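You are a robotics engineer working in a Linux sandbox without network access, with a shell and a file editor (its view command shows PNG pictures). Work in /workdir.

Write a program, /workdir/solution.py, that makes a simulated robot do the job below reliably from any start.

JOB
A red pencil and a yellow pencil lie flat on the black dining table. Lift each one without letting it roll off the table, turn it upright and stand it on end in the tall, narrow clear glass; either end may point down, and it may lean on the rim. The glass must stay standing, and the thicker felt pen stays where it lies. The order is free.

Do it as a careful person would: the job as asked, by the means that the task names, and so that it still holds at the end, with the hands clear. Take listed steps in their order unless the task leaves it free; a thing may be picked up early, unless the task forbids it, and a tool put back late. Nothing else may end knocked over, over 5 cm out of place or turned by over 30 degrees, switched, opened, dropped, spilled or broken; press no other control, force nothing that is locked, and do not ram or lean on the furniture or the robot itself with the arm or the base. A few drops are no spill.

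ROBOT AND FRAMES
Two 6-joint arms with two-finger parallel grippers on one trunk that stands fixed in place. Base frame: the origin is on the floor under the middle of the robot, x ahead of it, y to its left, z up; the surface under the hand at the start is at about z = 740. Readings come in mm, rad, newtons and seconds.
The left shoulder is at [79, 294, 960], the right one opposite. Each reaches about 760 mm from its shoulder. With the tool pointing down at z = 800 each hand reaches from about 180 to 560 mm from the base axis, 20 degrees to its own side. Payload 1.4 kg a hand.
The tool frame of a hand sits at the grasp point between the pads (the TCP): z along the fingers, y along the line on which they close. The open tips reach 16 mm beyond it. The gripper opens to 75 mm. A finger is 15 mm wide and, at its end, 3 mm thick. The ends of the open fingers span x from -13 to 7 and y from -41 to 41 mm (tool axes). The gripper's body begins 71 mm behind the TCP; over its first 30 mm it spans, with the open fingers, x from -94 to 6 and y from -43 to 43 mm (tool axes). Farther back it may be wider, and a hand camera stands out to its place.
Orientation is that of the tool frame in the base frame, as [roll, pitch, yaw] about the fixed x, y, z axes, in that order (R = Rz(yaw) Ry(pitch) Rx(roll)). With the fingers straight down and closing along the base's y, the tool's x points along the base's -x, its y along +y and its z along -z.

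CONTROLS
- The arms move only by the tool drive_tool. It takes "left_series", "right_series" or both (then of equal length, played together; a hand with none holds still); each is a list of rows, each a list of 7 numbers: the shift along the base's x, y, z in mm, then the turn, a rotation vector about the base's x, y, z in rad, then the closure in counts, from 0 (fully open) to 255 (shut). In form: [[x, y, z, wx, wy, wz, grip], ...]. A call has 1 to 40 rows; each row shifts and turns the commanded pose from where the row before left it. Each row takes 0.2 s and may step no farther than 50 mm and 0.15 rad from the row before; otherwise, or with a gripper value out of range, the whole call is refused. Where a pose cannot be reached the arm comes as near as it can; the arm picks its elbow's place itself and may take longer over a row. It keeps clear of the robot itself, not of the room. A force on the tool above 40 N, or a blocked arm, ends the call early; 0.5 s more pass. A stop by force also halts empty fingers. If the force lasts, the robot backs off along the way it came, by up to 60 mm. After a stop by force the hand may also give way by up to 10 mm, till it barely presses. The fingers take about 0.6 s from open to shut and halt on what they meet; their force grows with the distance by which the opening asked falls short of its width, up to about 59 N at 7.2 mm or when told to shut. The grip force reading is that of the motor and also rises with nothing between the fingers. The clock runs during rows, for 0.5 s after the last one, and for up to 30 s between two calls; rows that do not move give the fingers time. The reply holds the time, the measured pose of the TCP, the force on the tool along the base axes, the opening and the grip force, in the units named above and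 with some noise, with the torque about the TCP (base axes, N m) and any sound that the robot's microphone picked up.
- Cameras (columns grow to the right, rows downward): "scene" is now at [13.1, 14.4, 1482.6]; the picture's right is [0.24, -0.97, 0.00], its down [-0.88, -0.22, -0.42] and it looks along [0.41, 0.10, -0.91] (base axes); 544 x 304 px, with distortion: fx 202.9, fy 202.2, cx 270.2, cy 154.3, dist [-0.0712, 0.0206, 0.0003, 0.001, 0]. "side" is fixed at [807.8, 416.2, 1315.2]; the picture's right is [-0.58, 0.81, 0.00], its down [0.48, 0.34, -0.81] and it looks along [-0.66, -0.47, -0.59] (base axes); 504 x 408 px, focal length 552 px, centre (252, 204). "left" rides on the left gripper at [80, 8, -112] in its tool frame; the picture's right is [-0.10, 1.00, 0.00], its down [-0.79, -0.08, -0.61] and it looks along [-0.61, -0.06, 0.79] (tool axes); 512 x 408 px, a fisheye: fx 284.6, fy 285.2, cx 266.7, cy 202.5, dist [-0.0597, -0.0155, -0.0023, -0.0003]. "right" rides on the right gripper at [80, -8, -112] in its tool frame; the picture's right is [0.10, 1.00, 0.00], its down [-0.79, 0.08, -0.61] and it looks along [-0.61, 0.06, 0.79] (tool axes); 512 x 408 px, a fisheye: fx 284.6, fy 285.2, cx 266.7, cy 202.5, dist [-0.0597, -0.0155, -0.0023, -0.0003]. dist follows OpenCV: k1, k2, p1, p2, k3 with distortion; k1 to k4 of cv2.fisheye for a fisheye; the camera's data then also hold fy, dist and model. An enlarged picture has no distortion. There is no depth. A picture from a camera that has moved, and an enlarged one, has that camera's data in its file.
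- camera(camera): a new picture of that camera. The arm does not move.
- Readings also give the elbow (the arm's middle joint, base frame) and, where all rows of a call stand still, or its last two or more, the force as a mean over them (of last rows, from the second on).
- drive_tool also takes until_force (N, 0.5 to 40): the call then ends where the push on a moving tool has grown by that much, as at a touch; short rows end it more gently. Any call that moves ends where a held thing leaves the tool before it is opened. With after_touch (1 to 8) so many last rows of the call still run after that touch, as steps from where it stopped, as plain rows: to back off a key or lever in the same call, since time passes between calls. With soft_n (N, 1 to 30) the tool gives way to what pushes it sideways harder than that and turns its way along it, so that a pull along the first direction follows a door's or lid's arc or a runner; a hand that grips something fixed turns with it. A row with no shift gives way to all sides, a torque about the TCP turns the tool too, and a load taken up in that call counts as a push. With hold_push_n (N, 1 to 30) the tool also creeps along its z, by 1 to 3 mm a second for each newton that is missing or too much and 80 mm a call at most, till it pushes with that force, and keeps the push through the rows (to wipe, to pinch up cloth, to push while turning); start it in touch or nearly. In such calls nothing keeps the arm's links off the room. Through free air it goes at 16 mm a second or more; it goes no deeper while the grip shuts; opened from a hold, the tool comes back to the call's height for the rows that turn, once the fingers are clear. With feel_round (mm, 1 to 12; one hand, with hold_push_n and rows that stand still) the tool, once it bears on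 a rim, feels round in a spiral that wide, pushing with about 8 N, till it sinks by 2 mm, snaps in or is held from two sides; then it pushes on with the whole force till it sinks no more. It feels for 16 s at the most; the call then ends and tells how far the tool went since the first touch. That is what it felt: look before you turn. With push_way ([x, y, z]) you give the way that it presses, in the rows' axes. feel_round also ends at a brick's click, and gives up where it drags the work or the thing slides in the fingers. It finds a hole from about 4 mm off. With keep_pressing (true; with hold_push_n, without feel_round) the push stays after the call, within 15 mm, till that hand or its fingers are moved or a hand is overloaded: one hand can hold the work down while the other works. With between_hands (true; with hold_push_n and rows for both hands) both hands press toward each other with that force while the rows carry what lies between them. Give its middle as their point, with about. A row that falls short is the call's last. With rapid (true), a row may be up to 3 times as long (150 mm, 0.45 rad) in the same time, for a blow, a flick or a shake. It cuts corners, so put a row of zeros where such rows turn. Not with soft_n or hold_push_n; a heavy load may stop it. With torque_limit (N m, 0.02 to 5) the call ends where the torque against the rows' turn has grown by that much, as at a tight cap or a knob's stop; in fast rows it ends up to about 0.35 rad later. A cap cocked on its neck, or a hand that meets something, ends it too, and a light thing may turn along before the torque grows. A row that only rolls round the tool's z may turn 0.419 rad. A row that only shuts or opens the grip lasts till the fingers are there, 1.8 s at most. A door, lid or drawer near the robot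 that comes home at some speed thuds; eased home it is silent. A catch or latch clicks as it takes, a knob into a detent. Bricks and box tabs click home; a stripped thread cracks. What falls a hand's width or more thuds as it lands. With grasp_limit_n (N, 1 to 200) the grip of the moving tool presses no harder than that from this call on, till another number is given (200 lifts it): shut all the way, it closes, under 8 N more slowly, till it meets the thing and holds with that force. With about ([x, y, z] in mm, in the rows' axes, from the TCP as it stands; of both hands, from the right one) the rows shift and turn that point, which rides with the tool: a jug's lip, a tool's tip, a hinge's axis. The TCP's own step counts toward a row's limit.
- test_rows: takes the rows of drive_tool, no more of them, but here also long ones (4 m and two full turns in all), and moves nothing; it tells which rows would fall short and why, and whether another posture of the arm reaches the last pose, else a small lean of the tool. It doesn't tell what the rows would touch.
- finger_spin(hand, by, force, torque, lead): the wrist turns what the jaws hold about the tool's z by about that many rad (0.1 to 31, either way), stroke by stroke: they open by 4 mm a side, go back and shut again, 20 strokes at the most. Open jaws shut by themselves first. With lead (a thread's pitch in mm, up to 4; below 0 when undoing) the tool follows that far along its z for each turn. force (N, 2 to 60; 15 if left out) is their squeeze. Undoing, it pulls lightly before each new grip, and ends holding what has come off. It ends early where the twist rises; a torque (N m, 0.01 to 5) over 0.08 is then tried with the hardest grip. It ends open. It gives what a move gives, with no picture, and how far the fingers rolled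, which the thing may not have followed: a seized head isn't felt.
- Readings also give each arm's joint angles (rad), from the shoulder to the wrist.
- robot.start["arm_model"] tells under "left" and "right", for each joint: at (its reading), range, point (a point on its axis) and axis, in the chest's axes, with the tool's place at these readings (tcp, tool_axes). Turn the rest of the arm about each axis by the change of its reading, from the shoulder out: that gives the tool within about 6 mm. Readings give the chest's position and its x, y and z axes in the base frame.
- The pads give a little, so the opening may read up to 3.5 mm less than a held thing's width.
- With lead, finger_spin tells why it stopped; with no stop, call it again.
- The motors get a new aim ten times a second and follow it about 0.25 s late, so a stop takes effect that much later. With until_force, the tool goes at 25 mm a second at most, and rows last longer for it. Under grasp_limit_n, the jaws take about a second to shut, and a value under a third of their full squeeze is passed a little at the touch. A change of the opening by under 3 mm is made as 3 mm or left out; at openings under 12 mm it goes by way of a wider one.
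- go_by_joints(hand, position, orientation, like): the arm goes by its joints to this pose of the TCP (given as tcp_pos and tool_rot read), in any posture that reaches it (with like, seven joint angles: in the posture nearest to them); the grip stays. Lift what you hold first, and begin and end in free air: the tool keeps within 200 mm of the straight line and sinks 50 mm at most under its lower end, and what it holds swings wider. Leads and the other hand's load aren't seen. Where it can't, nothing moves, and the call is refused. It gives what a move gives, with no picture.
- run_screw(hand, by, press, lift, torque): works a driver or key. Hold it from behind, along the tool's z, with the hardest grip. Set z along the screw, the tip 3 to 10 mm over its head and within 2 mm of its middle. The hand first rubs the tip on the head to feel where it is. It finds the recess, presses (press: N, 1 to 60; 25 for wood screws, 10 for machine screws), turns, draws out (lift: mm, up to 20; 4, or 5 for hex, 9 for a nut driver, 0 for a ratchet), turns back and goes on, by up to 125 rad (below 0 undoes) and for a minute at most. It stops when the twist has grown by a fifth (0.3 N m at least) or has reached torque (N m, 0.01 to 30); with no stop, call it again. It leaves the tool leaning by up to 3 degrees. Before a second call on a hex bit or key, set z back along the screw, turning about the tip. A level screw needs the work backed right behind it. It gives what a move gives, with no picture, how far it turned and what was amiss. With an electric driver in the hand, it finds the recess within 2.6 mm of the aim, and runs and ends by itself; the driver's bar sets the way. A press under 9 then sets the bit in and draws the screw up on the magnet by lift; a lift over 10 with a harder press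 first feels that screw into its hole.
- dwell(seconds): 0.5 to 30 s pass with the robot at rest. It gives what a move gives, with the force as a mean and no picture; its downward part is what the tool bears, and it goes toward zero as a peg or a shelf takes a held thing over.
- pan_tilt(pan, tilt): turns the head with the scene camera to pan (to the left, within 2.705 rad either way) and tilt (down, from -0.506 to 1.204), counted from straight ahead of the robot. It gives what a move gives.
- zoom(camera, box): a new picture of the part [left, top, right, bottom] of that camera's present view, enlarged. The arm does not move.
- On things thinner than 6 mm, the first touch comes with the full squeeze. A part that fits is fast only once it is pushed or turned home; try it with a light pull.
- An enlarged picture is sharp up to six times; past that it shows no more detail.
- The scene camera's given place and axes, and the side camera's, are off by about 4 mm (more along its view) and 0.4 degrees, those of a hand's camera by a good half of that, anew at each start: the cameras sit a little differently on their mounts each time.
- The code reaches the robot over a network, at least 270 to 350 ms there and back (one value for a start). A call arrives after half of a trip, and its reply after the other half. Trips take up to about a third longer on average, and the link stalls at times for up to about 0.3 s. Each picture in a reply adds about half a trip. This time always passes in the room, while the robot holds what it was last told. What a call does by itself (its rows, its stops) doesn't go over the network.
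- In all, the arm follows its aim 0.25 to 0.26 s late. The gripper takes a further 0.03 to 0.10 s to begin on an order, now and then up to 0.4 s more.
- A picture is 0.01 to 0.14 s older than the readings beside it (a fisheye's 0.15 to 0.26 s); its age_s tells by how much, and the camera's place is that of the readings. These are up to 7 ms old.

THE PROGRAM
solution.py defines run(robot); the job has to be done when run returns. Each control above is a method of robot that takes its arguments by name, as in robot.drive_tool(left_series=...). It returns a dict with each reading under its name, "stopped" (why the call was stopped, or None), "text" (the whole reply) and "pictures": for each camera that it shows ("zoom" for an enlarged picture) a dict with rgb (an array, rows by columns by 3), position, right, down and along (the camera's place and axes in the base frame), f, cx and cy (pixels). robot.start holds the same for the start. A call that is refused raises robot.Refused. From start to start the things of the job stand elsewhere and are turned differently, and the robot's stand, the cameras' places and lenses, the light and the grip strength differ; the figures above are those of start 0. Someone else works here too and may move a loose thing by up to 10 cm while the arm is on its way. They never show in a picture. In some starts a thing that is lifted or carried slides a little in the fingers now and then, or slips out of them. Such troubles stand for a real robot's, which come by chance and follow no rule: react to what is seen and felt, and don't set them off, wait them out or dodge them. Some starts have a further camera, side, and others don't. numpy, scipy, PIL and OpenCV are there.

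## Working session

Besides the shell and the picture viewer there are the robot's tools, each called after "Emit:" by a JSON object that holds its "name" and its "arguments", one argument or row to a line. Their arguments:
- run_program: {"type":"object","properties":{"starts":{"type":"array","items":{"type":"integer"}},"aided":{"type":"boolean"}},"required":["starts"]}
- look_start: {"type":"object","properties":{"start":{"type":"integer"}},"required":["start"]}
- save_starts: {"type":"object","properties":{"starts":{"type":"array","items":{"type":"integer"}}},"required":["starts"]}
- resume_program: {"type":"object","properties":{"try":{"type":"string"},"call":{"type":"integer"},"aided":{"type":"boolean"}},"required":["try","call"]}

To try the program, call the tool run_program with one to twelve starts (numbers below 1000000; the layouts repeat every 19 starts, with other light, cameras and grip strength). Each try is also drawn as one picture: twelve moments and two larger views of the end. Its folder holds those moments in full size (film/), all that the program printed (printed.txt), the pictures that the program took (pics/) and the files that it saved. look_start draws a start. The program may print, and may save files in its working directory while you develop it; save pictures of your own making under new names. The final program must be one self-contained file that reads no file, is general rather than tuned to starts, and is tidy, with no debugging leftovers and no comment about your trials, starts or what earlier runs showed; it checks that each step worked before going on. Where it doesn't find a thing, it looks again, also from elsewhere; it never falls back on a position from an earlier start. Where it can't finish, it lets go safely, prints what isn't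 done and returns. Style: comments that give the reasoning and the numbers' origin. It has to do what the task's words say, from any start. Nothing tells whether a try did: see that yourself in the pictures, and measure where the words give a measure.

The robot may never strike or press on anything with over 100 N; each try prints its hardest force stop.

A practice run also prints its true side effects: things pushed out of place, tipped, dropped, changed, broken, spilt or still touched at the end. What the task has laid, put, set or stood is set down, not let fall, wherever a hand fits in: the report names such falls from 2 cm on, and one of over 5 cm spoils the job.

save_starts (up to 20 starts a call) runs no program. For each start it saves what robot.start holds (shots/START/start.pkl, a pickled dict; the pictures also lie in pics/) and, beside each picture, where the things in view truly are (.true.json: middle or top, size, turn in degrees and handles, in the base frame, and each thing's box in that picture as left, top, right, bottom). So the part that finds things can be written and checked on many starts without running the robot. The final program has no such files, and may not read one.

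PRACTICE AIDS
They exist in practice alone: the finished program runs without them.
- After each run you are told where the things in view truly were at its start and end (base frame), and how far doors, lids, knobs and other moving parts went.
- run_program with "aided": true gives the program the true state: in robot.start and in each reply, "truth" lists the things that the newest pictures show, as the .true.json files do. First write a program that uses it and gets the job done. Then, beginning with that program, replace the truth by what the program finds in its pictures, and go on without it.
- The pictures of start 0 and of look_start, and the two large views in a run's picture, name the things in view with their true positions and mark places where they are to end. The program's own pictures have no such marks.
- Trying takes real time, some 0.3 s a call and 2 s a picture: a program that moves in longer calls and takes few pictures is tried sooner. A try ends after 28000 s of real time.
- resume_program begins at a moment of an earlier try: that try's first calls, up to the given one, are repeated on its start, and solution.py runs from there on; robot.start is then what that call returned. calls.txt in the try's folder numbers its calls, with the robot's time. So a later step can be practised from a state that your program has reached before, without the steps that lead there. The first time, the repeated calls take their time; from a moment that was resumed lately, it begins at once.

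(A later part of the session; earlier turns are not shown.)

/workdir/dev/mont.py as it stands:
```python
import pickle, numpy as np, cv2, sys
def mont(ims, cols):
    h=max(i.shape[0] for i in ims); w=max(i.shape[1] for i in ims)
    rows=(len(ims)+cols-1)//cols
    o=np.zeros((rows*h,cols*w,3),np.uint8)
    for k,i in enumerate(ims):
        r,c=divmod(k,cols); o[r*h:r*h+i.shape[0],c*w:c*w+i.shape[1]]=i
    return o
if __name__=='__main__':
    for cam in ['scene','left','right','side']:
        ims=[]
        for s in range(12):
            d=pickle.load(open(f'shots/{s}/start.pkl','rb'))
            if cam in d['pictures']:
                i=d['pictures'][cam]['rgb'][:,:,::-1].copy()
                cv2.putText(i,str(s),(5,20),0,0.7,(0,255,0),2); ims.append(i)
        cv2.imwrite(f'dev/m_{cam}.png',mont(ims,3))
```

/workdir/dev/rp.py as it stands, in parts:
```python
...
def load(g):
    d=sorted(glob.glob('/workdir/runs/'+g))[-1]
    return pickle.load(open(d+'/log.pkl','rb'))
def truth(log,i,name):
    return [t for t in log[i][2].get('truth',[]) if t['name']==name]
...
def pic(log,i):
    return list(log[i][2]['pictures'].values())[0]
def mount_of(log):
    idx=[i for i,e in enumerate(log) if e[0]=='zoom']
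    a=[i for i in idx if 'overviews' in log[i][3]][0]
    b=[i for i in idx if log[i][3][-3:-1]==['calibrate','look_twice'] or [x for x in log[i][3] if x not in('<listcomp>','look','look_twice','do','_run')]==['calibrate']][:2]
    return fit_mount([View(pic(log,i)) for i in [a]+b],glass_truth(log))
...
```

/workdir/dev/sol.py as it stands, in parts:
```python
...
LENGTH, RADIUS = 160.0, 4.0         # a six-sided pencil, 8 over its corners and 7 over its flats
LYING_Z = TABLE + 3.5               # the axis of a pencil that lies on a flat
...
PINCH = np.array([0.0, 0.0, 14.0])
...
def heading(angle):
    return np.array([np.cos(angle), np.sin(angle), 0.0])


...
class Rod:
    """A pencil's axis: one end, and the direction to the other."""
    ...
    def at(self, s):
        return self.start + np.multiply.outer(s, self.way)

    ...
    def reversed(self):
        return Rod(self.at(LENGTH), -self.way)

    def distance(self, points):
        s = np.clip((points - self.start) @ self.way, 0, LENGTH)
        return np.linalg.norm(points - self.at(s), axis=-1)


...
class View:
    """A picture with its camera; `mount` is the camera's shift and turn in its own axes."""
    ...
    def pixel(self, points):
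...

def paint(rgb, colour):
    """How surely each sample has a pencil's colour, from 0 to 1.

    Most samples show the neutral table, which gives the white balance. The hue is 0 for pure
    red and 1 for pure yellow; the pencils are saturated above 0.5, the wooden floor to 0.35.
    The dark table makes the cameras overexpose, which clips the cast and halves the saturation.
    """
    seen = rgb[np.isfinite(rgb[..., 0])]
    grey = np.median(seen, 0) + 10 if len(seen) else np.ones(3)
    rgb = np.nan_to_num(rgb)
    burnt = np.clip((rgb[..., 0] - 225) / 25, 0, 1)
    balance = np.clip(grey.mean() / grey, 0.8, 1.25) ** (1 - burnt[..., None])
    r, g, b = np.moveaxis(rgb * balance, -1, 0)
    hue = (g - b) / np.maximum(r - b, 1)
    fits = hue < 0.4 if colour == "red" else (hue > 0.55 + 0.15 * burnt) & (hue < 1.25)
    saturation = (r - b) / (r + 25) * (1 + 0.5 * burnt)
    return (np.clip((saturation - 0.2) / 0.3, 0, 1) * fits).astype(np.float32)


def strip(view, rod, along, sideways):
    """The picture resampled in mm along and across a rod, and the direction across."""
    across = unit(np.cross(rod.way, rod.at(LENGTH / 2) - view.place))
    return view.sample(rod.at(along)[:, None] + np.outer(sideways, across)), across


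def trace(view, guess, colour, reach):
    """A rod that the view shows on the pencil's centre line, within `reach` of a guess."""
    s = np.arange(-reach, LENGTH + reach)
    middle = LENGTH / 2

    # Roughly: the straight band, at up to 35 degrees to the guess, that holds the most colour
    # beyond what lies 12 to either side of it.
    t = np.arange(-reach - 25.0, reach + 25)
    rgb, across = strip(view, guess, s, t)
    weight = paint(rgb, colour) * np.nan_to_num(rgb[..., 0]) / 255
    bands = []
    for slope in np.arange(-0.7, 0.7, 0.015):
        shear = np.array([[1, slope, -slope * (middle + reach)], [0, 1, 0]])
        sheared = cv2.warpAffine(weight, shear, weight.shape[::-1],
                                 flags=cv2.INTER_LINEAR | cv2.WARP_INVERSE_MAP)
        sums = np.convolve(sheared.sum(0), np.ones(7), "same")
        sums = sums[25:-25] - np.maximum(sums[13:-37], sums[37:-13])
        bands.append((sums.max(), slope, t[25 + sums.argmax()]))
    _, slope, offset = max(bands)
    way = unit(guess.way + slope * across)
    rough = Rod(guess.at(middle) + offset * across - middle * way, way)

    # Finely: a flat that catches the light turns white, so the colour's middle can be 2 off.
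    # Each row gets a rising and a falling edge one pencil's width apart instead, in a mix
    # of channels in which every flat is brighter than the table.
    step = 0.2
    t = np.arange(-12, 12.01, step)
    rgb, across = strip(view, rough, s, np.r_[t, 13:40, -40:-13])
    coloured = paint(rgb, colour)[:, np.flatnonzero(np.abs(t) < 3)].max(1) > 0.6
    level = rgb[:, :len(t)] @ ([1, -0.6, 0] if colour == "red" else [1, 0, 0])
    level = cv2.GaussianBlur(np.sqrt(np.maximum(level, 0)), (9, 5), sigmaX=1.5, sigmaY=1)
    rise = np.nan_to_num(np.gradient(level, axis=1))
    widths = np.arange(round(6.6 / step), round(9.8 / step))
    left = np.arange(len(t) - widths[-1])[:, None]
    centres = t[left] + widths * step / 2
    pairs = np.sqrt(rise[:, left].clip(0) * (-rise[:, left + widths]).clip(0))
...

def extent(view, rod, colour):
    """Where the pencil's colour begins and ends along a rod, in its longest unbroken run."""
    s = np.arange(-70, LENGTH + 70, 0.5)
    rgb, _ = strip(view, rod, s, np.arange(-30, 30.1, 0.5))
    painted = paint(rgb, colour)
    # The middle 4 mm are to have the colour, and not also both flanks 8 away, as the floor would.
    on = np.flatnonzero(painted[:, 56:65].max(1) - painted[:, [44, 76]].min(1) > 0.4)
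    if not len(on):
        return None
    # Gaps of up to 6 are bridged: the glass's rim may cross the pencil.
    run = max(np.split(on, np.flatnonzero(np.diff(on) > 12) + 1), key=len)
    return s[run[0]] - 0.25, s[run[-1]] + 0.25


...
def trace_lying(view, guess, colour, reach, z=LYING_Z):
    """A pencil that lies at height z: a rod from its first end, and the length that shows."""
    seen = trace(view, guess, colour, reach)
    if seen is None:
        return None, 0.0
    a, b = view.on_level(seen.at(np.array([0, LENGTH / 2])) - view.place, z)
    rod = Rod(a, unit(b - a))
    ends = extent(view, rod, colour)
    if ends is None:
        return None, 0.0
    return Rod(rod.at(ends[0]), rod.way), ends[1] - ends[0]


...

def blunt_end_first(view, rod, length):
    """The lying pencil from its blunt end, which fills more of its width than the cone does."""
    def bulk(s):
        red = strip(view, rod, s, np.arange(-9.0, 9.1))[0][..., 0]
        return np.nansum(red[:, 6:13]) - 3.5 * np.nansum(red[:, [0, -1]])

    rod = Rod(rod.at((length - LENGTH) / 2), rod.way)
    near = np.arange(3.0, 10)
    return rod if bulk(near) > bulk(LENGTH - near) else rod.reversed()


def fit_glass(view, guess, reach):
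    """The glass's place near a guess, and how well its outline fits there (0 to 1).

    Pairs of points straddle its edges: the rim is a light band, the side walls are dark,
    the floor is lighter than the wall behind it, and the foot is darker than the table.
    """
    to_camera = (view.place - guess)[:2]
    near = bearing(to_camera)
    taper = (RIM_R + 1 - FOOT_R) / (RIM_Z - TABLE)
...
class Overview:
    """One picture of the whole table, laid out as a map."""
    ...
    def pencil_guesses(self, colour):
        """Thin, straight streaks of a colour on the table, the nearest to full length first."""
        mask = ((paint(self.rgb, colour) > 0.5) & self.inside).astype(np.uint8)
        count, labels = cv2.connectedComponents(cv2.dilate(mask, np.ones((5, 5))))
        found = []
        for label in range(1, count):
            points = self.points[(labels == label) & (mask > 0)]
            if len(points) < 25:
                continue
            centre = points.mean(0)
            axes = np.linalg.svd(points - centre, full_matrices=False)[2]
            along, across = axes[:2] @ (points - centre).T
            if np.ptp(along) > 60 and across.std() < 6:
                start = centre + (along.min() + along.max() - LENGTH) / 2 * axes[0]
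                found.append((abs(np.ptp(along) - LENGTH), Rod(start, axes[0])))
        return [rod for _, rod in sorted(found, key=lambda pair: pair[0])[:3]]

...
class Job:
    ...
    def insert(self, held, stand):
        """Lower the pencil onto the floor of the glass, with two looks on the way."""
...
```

```bash
cd /workdir; python - <<'EOF'
import pickle,sys,cv2
sys.path.insert(0,'dev')
from mont import mont
ims=[]
for s in (147,138):
    log=pickle.load(open(f'runs/015_start{s}/log.pkl','rb'))
    idx=[i for i,e in enumerate(log) if e[0]=='zoom' and e[3][-2:]==['_do','look']]
    for i in [idx[k] for k in (1,2,3,7,8,9)]:
        im=log[i][2]['pictures']['zoom']['rgb'][:,:,::-1].copy(); cv2.putText(im,f'{s} {i}',(5,15),0,0.5,(0,255,0),1); ims.append(im)
cv2.imwrite('dev/t.png',mont(ims,4))
EOF
python dev/tr.py '015_start147' 0 500 60 | grep -v -e 'test ' -e zoom -e park | cut -c1-150 > /tmp/t.txt; grep -n 'g255' /tmp/t.txt | grep 'w0\.' ; grep -B22 -A3 'g255.* w0\.' /tmp/t.txt
```

```text
261:419 driv _do.pick l n5 g255 p[542.8 221.  763.7] lag[ 237.8  -16.5 -148.5] w0.0 F[ 0.5 -0.5  2.9] 
397 driv _do.pick l n17 g170 p[539.3 225.3 835. ] lag[ 236.4  -15.1 -151.5] w25.0 F[-0.7  0.8  2.2] 
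398 came _do.pick.sight_lying [529 226 744]y90t0 [537 230 744]y-90t0
399 driv _do.pick.steer l n6 g170 p[540.8 224.2 781.3] lag[ 233.1  -14.9 -155.7] w25.0 F[-2.4 -0.7  1.4] 
400 came _do.pick.sight_lying [529 226 744]y90t0 [537 230 744]y-90t0
401 driv _do.pick.touch_table.steer l n2 g170 p[545.4 223.  772.2] lag[ 237.4  -15.  -153. ] w25.0 F[0.  0.1 0.4] 
402 driv _do.pick.touch_table l n2 g170 p[544.6 223.  769.6] lag[ 236.6  -15.  -152.6] w25.0 F[1.2 0.4 1.2] 
403 driv _do.pick.touch_table l n2 g170 p[544.1 222.7 766.1] lag[ 236.1  -15.3 -153.1] w25.0 F[-2.3  0.3  0.6] 
404 driv _do.pick.touch_table l n2 g170 p[545.3 222.8 764.3] lag[ 237.3  -15.2 -151.9] w25.0 F[-0.3  0.2  1.3] 
405 driv _do.pick.touch_table l n2 g170 p[545.2 222.7 762.8] lag[ 237.2  -15.3 -150.4] w25.0 F[-3.4  0.5  2.6] 
406 driv _do.pick.touch_table l n2 g170 p[545.3 222.6 762.6] lag[ 237.3  -15.4 -147.6] w25.0 F[-2.3  0.5  3.2] 
407 driv _do.pick.touch_table l n1 g170 p[545.2 222.6 763. ] lag[ 237.2  -15.4 -150.2] w25.0 F[-1.7 -0.1  1.6] 
408 came _do.pick.sight_lying [529 226 744]y90t0 [537 230 744]y-90t0
409 driv _do.pick l n8 g170 p[540.6 222.4 786.8] lag[ 234.8  -15.3 -157.7] w25.0 F[-3.   0.6  0.9] 
410 driv _do.pick.touch_table.steer l n3 g170 p[542.1 223.2 773.9] lag[ 237.1  -14.3 -153.3] w25.0 F[-4.4  0.4  2.7] 
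411 driv _do.pick.touch_table l n2 g170 p[541.9 222.3 771.3] lag[ 236.9  -15.2 -152.9] w25.0 F[-1.8  0.5  1.6] 
412 driv _do.pick.touch_table l n2 g170 p[542.1 222.4 768. ] lag[ 237.1  -15.1 -153.2] w25.0 F[-1.9  0.6  1.4] 
413 driv _do.pick.touch_table l n2 g170 p[543.3 222.6 765.4] lag[ 238.3  -14.9 -152.8] w25.0 F[0.9 0.5 1.3] 
414 driv _do.pick.touch_table l n2 g170 p[543.  222.3 763.3] lag[ 238.   -15.2 -151.9] w25.0 F[-1.6 -0.5  1.8] 
415 driv _do.pick.touch_table l n2 g170 p[543.1 222.2 763. ] lag[ 238.1  -15.3 -149.2] w25.0 F[ 0.3 -0.6  3.3] 
416 driv _do.pick.touch_table l n2 g170 p[543.2 222.2 762.8] lag[ 238.2  -15.3 -146.4] w25.0 F[-1.5  1.   3.7] 
417 driv _do.pick.touch_table l n1 g170 p[543.1 222.2 763. ] lag[ 238.1  -15.3 -149.2] w25.0 F[-0.1  0.3  3.6] 
418 came _do.pick.sight_lying [529 226 744]y90t0 [537 230 744]y-90t0
419 driv _do.pick l n5 g255 p[542.8 221.  763.7] lag[ 237.8  -16.5 -148.5] w0.0 F[ 0.5 -0.5  2.9] 
420 driv _do.let_go l n3 g170 p[540.8 220.3 764.1] lag[ 235.8  -17.2 -148.1] w25.0 F[-1.7 -0.4  3.7] 
424 came _do.true_rods [533 225 744]y91t0 [554 229 744]y-89t0
431 driv _do.pick l n17 g170 p[556.9 205.4 834.3] lag[ 256.9  -16.8 -176.2] w25.0 F[-0.6  1.1  0.6] 
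```

View /workdir/dev/t.png

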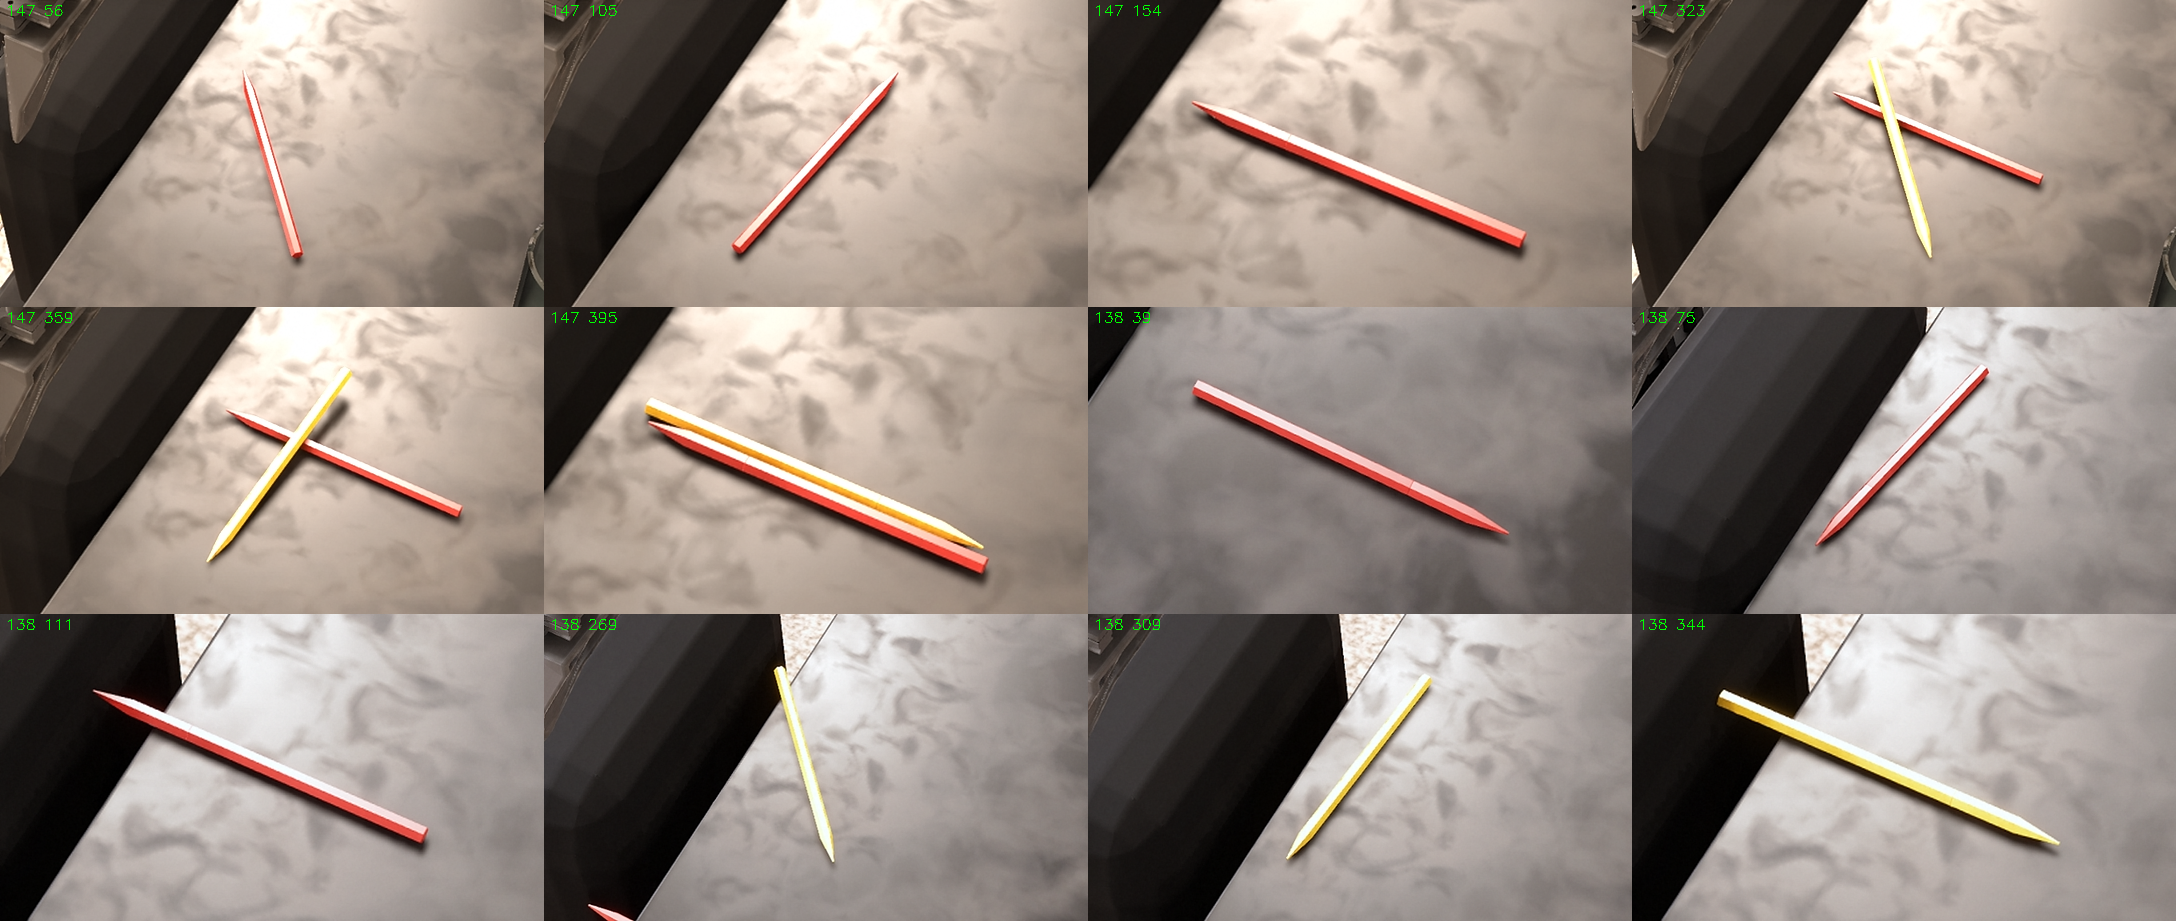

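```bash
cd /workdir/dev; cat > mkset.py <<'EOF'
from rp import *
import os
sets=pickle.load(open('lying.pkl','rb')) if os.path.exists('lying.pkl') else {}
for d in sorted(glob.glob('/workdir/runs/0[1-9]?_*')):
    n=d.split('/')[-1]
    if n in sets or not os.path.exists(d+'/log.pkl'): continue
    log=load(n)
    if not any(e[2].get('truth') for e in log): continue
    m=mount_of(log if not n.startswith('013') else load('012_start140')); items=[]
    for i,e in enumerate(log):
        if e[0] not in('zoom','camera') or 'refused' in e[2]: continue
        ps=truth(log,i,'coloured pencil')
        if len(ps)!=2: continue
        st=e[3]; kind='over' if 'overviews' in st else 'near' if ('on_table' in st or st[-2:]==['_do','look']) else 'hand' if 'sight_lying' in st else None
        if kind is None: continue
        rods={c:Rod(np.r_[p['centre'][:2],LYING_Z]-80*heading(np.radians(p['yaw'])),heading(np.radians(p['yaw']))) for c,p in zip(('red','yellow'),ps) if p['centre'][2]<746}
        items.append((i,kind,{c:(r.start,r.way) for c,r in rods.items()}))
    sets[n]=(m,items)
pickle.dump(sets,open('lying.pkl','wb'))
EOF
python mkset.py; cat > t27.py <<'EOF'
from rp import *
sets=pickle.load(open('lying.pkl','rb')); kinds=sys.argv[1].split(','); rng=np.random.default_rng(0)
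cnt={}; out={}
for n,(m,items) in sets.items():
    if len(sys.argv)>2 and not any(n.startswith(p) for p in sys.argv[2].split(',')): continue
    log=load(n); seen=set()
    for i,kind,rods in items:
        if kind not in kinds: continue
        v=View(pic(log,i),m if kind!='hand' else np.zeros(6))
        rods={c:Rod(*r) for c,r in rods.items()}
        if len(rods)==2 and rods['red'].distance(rods['yellow'].at(np.arange(0,160,5.))).min()<15: continue
        o=None
        for c,r in rods.items():
            key=(kind,c,tuple(r.start.round()),tuple(v.place.round()),tuple(v.axes[:,2].round(1)))
            if key in seen: continue
            seen.add(key); bad=None
            if kind=='over':
                o=o or Overview(v); gs=o.pencil_guesses(c)
                k=[j for j,g in enumerate(gs) if np.linalg.norm(g.at(80)-r.at(80))<25 and abs(g.way@r.way)>0.98]
                if k[:1]!=[0]: bad=f'rank {k} of {len(gs)}'
            elif kind=='near':
                px=v.pixel(r.at(np.array([-3,163.])))
                if (px<0).any() or (px>v.size).any() or np.linalg.norm(px.mean(0)-v.size/2)>60: continue
                rod,L=trace_lying(v,Rod(r.start+np.r_[rng.normal(0,5,2),0],r.way),c,30)
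                if abs(L-160)>=10: bad=f'L {L:.0f}'
                else:
                    b=blunt_end_first(v,rod,L); e=np.linalg.norm(b.at(np.array([0,160.]))-r.at(np.array([0,160.])),axis=1).max()
                    out[n,i,c]=(L,e)
                    if e>7.5 or abs(L-160)>6: bad=f'err {e:.0f} L {L:.0f}'
            else:
                h=log[i][1]['camera']; tcp=np.array(log[i][2][h+'_tcp_pos']); ax=Rotation.from_euler('xyz',log[i][2][h+'_tool_rot']).as_matrix()
                if r.distance(np.r_[tcp[:2],LYING_Z])>22: continue
                r=r if r.way@ax[:,0]>0 else r.reversed()
                rod,L=trace_lying(v,r,c,30); stub=(tcp+ax@PINCH-r.start)@r.way
                if L<40: bad=f'L {L:.0f}'
                else:
                    e=(rod.start-r.start)@r.way if stub<45 else (rod.at(L)-r.at(160))@r.way; a=np.cross(rod.at(stub)-r.at(stub),r.way)[2]
                    out[n,i,c]=(L,e,a,np.degrees(np.cross(rod.way,r.way)[2]))
                    if abs(e)>14 or abs(a)>14: bad=f'along {e:.0f} across {a:.0f} L {L:.0f} stub {stub:.0f}'
            cnt[kind]=cnt.get(kind,0)+1
            if bad: print(n,i,kind,c,r.at(80)[:2],bad)
print(cnt); pickle.dump(out,open('/tmp/o_%s.pkl'%sys.argv[1],'wb'))
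EOF
export OMP_NUM_THREADS=1 OPENBLAS_NUM_THREADS=1; (python t27.py hand > /tmp/h.txt &) ; python t27.py over,near; sleep 20; cat /tmp/h.txt; cp /tmp/o_hand.pkl /tmp/o_hand0.pkl
```

```text
011_start131 38 over red [562. 179.] rank [] of 1
011_start131 43 over red [562. 179.] rank [] of 0
011_start131 46 over red [562. 179.] rank [] of 0
011_start131 49 over red [562. 179.] rank [] of 0
011_start131 102 over red [562. 179.] rank [] of 0
011_start131 111 over red [562. 179.] rank [] of 1
012_start140 167 over red [444. 164.] rank [] of 0
012_start140 171 over red [444. 164.] rank [] of 0
012_start140 174 over red [444. 164.] rank [] of 0
012_start140 177 over red [444. 164.] rank [] of 1
012_start140 250 over red [444. 164.] rank [] of 0
013_start140 3 near red [444. 164.] L 128
013_start140 5 near red [444. 164.] L 129
013_start140 7 near red [444. 164.] L 146
013_start140 9 near red [444. 164.] L 146
014_start137 50 over red [447. 135.] rank [] of 1
014_start137 109 over red [447. 135.] rank [] of 1
015_start138 74 over red [512. 250.] rank [] of 0
015_start138 108 over red [530. 231.] rank [] of 1
015_start138 110 over red [530. 231.] rank [] of 0
015_start138 233 over yellow [438. 198.] rank [] of 0
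015_start138 266 over yellow [503. 240.] rank [] of 0
015_start138 268 over yellow [503. 240.] rank [] of 0
015_start138 269 near yellow [503. 240.] L 89
015_start138 306 over yellow [512. 249.] rank [] of 0
015_start138 308 over yellow [512. 249.] rank [] of 0
015_start138 341 over yellow [532. 231.] rank [] of 0
015_start138 343 over yellow [532. 231.] rank [] of 0
015_start138 378 over yellow [503. 172.] rank [] of 0
015_start138 380 over yellow [503. 172.] rank [] of 0
015_start138 381 near yellow [503. 172.] L 24
015_start145 55 over red [502. 240.] rank [] of 1
015_start145 57 over red [502. 240.] rank [] of 1
015_start145 58 near red [502. 240.] err 161 L 161
015_start145 94 over red [513. 248.] rank [] of 0
015_start145 96 over red [513. 248.] rank [] of 0
015_start145 138 over red [536. 224.] rank [] of 0
015_start145 298 over yellow [443. 199.] rank [] of 1
015_start145 300 over yellow [443. 199.] rank [] of 1
015_start145 336 over yellow [500. 239.] rank [] of 0
015_start145 338 over yellow [500. 239.] rank [] of 0
015_start145 339 near yellow [500. 239.] L 18
015_start145 372 over yellow [513. 249.] rank [] of 0
015_start145 374 over yellow [513. 249.] rank [] of 0
015_start145 416 over yellow [536. 225.] rank [] of 0
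015_start145 451 over yellow [506. 166.] rank [] of 0
015_start145 453 over yellow [506. 166.] rank [] of 0
015_start147 21 over red [420. 165.] rank [] of 1
015_start147 53 over red [496. 240.] rank [] of 0
015_start147 55 over red [496. 240.] rank [] of 0
015_start147 56 near red [496. 240.] err 170 L 152
015_start147 102 over red [507. 253.] rank [] of 1
015_start147 104 over red [507. 253.] rank [] of 0
015_start147 151 over red [530. 230.] rank [] of 0
015_start147 153 over red [530. 230.] rank [] of 0
015_start147 186 over red [527. 228.] rank [] of 1
015_start147 188 over red [527. 228.] rank [] of 0
015_start147 356 over red [530. 224.] rank [] of 0
015_start147 358 over red [530. 224.] rank [] of 0
015_start147 426 over red [533. 225.] rank [] of 1
015_start147 426 over yellow [554. 229.] rank [] of 1
015_start147 428 over red [533. 225.] rank [] of 0
015_start147 428 over yellow [554. 229.] rank [] of 0
{'over': 223, 'near': 104}Traceback (most recent call last):
  File "/workdir/dev/t27.py", line 31, in <module>
    h=log[i][1]['camera']; tcp=np.array(log[i][2][h+'_tcp_pos']); ax=Rotation.from_euler('xyz',log[i][2][h+'_tool_rot']).as_matrix()
                                        ~~~~~~~~~^^^^^^^^^^^^^^
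KeyError: 'right_tcp_pos'
cp: cannot stat '/tmp/o_hand.pkl': No such file or directory
```

```bash
cd /workdir/dev; sed -i "s/h=log\[i\]\[1\]\['camera'\]; tcp=np.array(log\[i\]\[2\]\[h+'_tcp_pos'\]); ax=Rotation.from_euler('xyz',log\[i\]\[2\]\[h+'_tool_rot'\])/h=log[i][1]['camera']; tcp=np.array(log[i-1][2][h+'_tcp_pos']); ax=Rotation.from_euler('xyz',log[i-1][2][h+'_tool_rot'])/" t27.py
cat > t28.py <<'EOF'
from rp import *
rows=[]
for n,i in (('011_start131',38),('015_start138',266),('015_start145',336),('015_start147',102),('015_start145',451),('015_start147',21)):
    log=load(n); o=Overview(View(pic(log,i))); rgb=np.nan_to_num(o.rgb)
    r,g,b=np.moveaxis(rgb,-1,0)
    bg=cv2.medianBlur(rgb.astype(np.uint8),21).astype(np.float32)+10
    grey=np.median(rgb[o.inside],0)+10
    burnt=np.clip((rgb[...,0]-225)/25,0,1)
    bal=(bg.mean(2,keepdims=True)/bg).clip(.7,1.4)**(1-burnt[...,None])
    r,g,b=np.moveaxis(rgb*bal,-1,0)
    red=r-g; yel=g-b
    rows.append(np.vstack([rgb[40:300,80:440,::-1]]+[np.dstack([(128+c*4).clip(0,255)[40:300,80:440]]*3) for c in(red,yel)]))
cv2.imwrite('t.png',np.hstack(rows).astype(np.uint8))
EOF
python t28.py; python t27.py hand;  cp /tmp/o_hand.pkl /tmp/o_hand0.pkl
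```

```text
012_start140 43 hand yellow [ 465. -265.] along -15 across -4 L 159 stub 23
012_start140 45 hand yellow [ 465. -265.] along -15 across -0 L 134 stub 13
012_start140 53 hand yellow [ 465. -265.] along -15 across 1 L 122 stub 10
012_start140 56 hand yellow [ 465. -265.] along -15 across -2 L 134 stub 10
015_start145 267 hand yellow [343. -16.] along 15 across -8 L 162 stub 83
015_start145 269 hand yellow [343. -16.] along 14 across -5 L 160 stub 99
015_start147 257 hand yellow [337. -23.] along -16 across -0 L 168 stub 83
015_start147 259 hand yellow [337. -23.] along -16 across -4 L 170 stub 73
015_start147 268 hand yellow [337. -23.] along -16 across -6 L 170 stub 65
{'hand': 395}
```

View /workdir/dev/t.png

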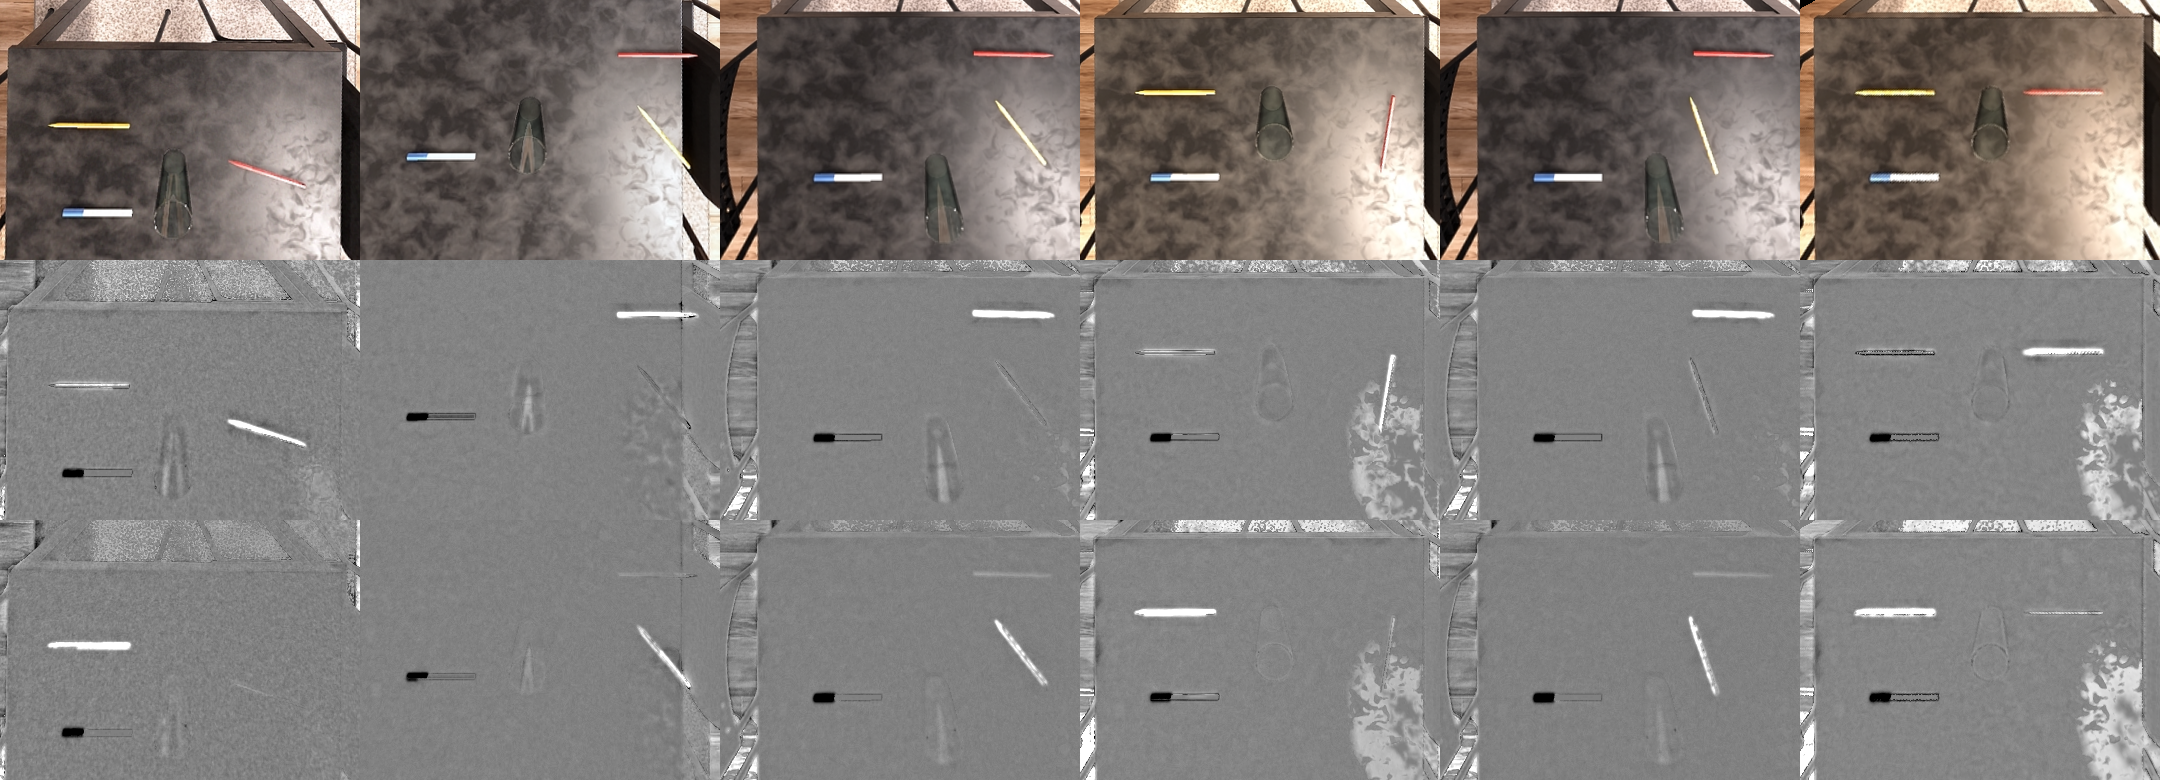

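```bash
cd /workdir/dev; python - <<'EOF'
s=open('sol.py').read()
def rep(a,b,n=1):
    global s
    assert s.count(a)==n,(s.count(a),a)
    s=s.replace(a,b)
old=s[s.index("def paint(rgb, colour):"):s.index("def strip(view")]
new='''def white_balance(rgb):
    """The channels' factors that take out the colour cast: most samples show the neutral table."""
    seen = rgb[np.isfinite(rgb[..., 0])]
    grey = np.median(seen, 0) + 10 if len(seen) else np.ones(3)
    return np.clip(grey.mean() / grey, 0.8, 1.25)


def paint(rgb, colour):
    """How surely each sample has a pencil's colour, from 0 to 1, whatever else is in view.

    The hue is 0 for pure red and 1 for pure yellow; the pencils are saturated above 0.5, the
    wooden floor and reflections in the glass to 0.35. The dark table makes the cameras
    overexpose, which clips the cast and halves the saturation.
    """
    balance, rgb = white_balance(rgb), np.nan_to_num(rgb)
    burnt = np.clip((rgb[..., 0] - 225) / 25, 0, 1)
    r, g, b = np.moveaxis(rgb * balance ** (1 - burnt[..., None]), -1, 0)
    hue = (g - b) / np.maximum(r - b, 1)
    fits = hue < 0.4 if colour == "red" else (hue > 0.55 + 0.15 * burnt) & (hue < 1.25)
    saturation = (r - b) / (r + 25) * (1 + 0.5 * burnt)
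    return (np.clip((saturation - 0.2) / 0.3, 0, 1) * fits).astype(np.float32)


def stain(rgb, colour):
    """Like `paint`, for a pencil on the table, which the glare there bleaches to a pale tint.

    That still has 20 levels more red than green, or green than blue; the grain makes 5.
    What is burnt white has no cast to take out, so the tint also has to show as it is.
    """
    balance, rgb = white_balance(rgb), np.nan_to_num(rgb)
    r, g, b = np.moveaxis(rgb * balance, -1, 0)
    lead = r - g - (g - b).clip(0) if colour == "red" else g - b - (r - g).clip(0)
    lead = np.minimum(lead, rgb[..., 0] - rgb[..., 2])
    return np.clip((lead - 6) / 20, 0, 1).astype(np.float32)


'''
s=s.replace(old,new)
rep('''def trace(view, guess, colour, reach):
    """A rod that the view shows on the pencil's centre line, within `reach` of a guess."""
    s = np.arange(-reach, LENGTH + reach)
    middle = LENGTH / 2

    # Roughly: the straight band, at up to 35 degrees to the guess, that holds the most colour
    # beyond what lies 12 to either side of it.
    t = np.arange(-reach - 25.0, reach + 25)
    rgb, across = strip(view, guess, s, t)
    weight = paint(rgb, colour) * np.nan_to_num(rgb[..., 0]) / 255
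''','''def find_band(view, guess, colour, reach, tint):
    """The straight band, within `reach` and 35 degrees of a guess, that holds the most colour.

    What lies 12 to either side is taken off, so that broad things of that colour do not count.
    """
    middle = LENGTH / 2
    t = np.arange(-reach - 25.0, reach + 25)
    rgb, across = strip(view, guess, np.arange(-reach, LENGTH + reach), t)
    weight = tint(rgb, colour) * np.nan_to_num(rgb[..., 0]) / 255
''')
rep('''    rough = Rod(guess.at(middle) + offset * across - middle * way, way)

    # Finely: a flat that catches the light turns white, so the colour's middle can be 2 off.
    # Each row gets a rising and a falling edge one pencil's width apart instead, in a mix
    # of channels in which every flat is brighter than the table.
    step = 0.2
    t = np.arange(-12, 12.01, step)
''','''    return Rod(guess.at(middle) + offset * across - middle * way, way)


def centre_line(view, rough, colour, reach):
    """A rod that the view shows on the pencil's centre line, from a band of its colour.

    A flat that catches the light turns white, so the colour's middle can be 2 off. Each row
    gets a rising and a falling edge one pencil's width apart instead, in a mix of channels
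    in which every flat is brighter than the table.
    """
    step = 0.2
    s, t = np.arange(-reach, LENGTH + reach), np.arange(-12, 12.01, step)
''')
rep('''def extent(view, rod, colour):''','''def extent(view, rod, colour, tint):''')
rep('''    painted = paint(rgb, colour)
    # The middle 4 mm are to have the colour, and not also both flanks 8 away, as the floor would.
    on = np.flatnonzero(painted[:, 56:65].max(1) - painted[:, [44, 76]].min(1) > 0.4)
''','''    painted = tint(rgb, colour)
    # One of its flats is to have the colour, and not also both flanks 8 away, as the floor would.
    on = np.flatnonzero(painted[:, 53:68].max(1) - painted[:, [44, 76]].min(1) > 0.4)
''')
rep('''    seen = trace(view, guess, colour, reach)
    if seen is None:
        return None, 0.0
    a, b''','''    band = find_band(view, guess, colour, reach, stain)
    seen = centre_line(view, band, colour, reach) or band
    a, b''')
rep("    ends = extent(view, rod, colour)\n    if ends is None:\n        return None, 0.0","    ends = extent(view, rod, colour, stain)\n    if ends is None:\n        return None, 0.0")
rep("        seen = trace(view, guess, colour, reach)\n","        seen = centre_line(view, find_band(view, guess, colour, reach, paint), colour, reach)\n")
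rep("        ends = extent(view, rod, colour)\n","        ends = extent(view, rod, colour, paint)\n")
old=s[s.index("def blunt_end_first"):s.index("def fit_glass")]
new='''def blunt_end_first(view, rod, length):
    """The lying pencil from its blunt end, which has its edges out where the cone has none."""
    def edges(s):
        across = strip(view, rod, s, np.arange(-5, 5.1, 0.5))[0].mean(0)
        steps = np.abs(np.diff(across, axis=0)).sum(1)
        return np.nansum(steps[:5] + steps[-5:]) - np.nansum(steps[6:14])

    rod = Rod(rod.at((length - LENGTH) / 2), rod.way)
    near = np.arange(4.0, 9)
    return rod if edges(near) > edges(LENGTH - near) else rod.reversed()


'''
s=s.replace(old,new)
rep("mask = ((paint(self.rgb, colour) > 0.5) & self.inside).astype(np.uint8)","tinted = cv2.GaussianBlur(stain(self.rgb, colour), (0, 0), 0.8)\n        mask = ((tinted > 0.4) & self.inside).astype(np.uint8)")
open('sol.py','w').write(s)
EOF
export OMP_NUM_THREADS=1 OPENBLAS_NUM_THREADS=1; (python t27.py hand > /tmp/h.txt &) ; python t27.py over,near; sleep 25; cat /tmp/h.txt; cat > cmp.py <<'EOF'
import pickle,numpy as np
np.set_printoptions(precision=1,suppress=True)
a=pickle.load(open('/tmp/o_hand0.pkl','rb')); b=pickle.load(open('/tmp/o_hand.pkl','rb'))
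d={k:np.array(b[k])-a[k] for k in a if k in b}; D=np.array(list(d.values())); print(D.mean(0),D.std(0))
for k,v in d.items():
    if abs(v[1])>2 or abs(v[2])>1: print(k,np.array(a[k]),v)
n=np.array(list(pickle.load(open('/tmp/o_over,near.pkl','rb')).values())); print(n.mean(0),n.std(0),n.min(0),n.max(0))
EOF
python cmp.py
```

```text
[0. 0. 0. 0.] [0. 0. 0. 0.]
[160.6   6.3] [ 1.2 23.1] [152.5   0.5] [163.  169.8]Traceback (most recent call last):
  File "/workdir/dev/t27.py", line 34, in <module>
    rod,L=trace_lying(v,r,c,30); stub=(tcp+ax@PINCH-r.start)@r.way
          ~~~~~~~~~~~^^^^^^^^^^
  File "/workdir/dev/sol.py", line 373, in trace_lying
    seen = centre_line(view, band, colour, reach) or band
           ~~~~~~~~~~~^^^^^^^^^^^^^^^^^^^^^^^^^^^
  File "/workdir/dev/sol.py", line 346, in centre_line
    return Rod(rough.start + line[0] * across, unit(LENGTH * way + line[1] * across))
                                                             ^^^
NameError: name 'way' is not defined
Traceback (most recent call last):
  File "/workdir/dev/t27.py", line 24, in <module>
    rod,L=trace_lying(v,Rod(r.start+np.r_[rng.normal(0,5,2),0],r.way),c,30)
          ~~~~~~~~~~~^^^^^^^^^^^^^^^^^^^^^^^^^^^^^^^^^^^^^^^^^^^^^^^^^^^^^^
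  File "/workdir/dev/sol.py", line 373, in trace_lying
    seen = centre_line(view, band, colour, reach) or band
           ~~~~~~~~~~~^^^^^^^^^^^^^^^^^^^^^^^^^^^
  File "/workdir/dev/sol.py", line 346, in centre_line
    return Rod(rough.start + line[0] * across, unit(LENGTH * way + line[1] * across))
                                                             ^^^
NameError: name 'way' is not defined
```

```bash
cd /workdir/dev; sed -i 's/unit(LENGTH \* way + line\[1\] \* across))/unit(LENGTH * rough.way + line[1] * across))/' sol.py
export OMP_NUM_THREADS=1 OPENBLAS_NUM_THREADS=1; python t27.py hand > /tmp/h.txt & python t27.py over,near; wait; cat /tmp/h.txt; python cmp.py
```

```text
015_start145 338 over yellow [500. 239.] rank [] of 1
015_start147 56 near red [496. 240.] err 8 L 157
015_start147 356 over red [530. 224.] rank [] of 1
015_start147 358 over red [530. 224.] rank [] of 1
{'over': 223, 'near': 104}
012_start140 43 hand yellow [ 465. -265.] along -14 across -4 L 158 stub 23
012_start140 45 hand yellow [ 465. -265.] along -15 across -0 L 133 stub 13
012_start140 53 hand yellow [ 465. -265.] along -14 across 1 L 122 stub 10
012_start140 56 hand yellow [ 465. -265.] along -15 across -2 L 134 stub 10
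015_start145 267 hand yellow [343. -16.] along 14 across -8 L 162 stub 83
015_start145 269 hand yellow [343. -16.] along 14 across -5 L 160 stub 99
015_start147 257 hand yellow [337. -23.] along -16 across -0 L 170 stub 83
015_start147 259 hand yellow [337. -23.] along -16 across -4 L 172 stub 73
015_start147 268 hand yellow [337. -23.] along -16 across -6 L 173 stub 65
{'hand': 395}
[ 1.1  0.1 -0.   0. ] [5.6 0.5 0.2 0. ]
('012_start143', 38, 'yellow') [121.   -0.7  -1.4  -0.9] [-2.5  2.5 -0.   0. ]
('012_start147', 228, 'yellow') [116.    5.4  -2.9  -2.9] [-2.5  3.  -0.1  0. ]
('014_start143', 91, 'yellow') [121.5   0.8  -1.7  -1. ] [-2.5  2.5 -0.   0. ]
('015_start138', 162, 'yellow') [98.5  4.9  2.5  2.2] [51.5  0.  -2.   0. ]
('015_start138', 170, 'yellow') [75.   3.2  4.7  3.1] [69.5 -0.  -3.8  0. ]
('015_start147', 211, 'yellow') [101.    0.5  -4.4  -2.1] [40.   0.   1.5  0. ]
[161.9   2.9] [1.1 1.5] [157.    0.3] [164.5   7.9]
```

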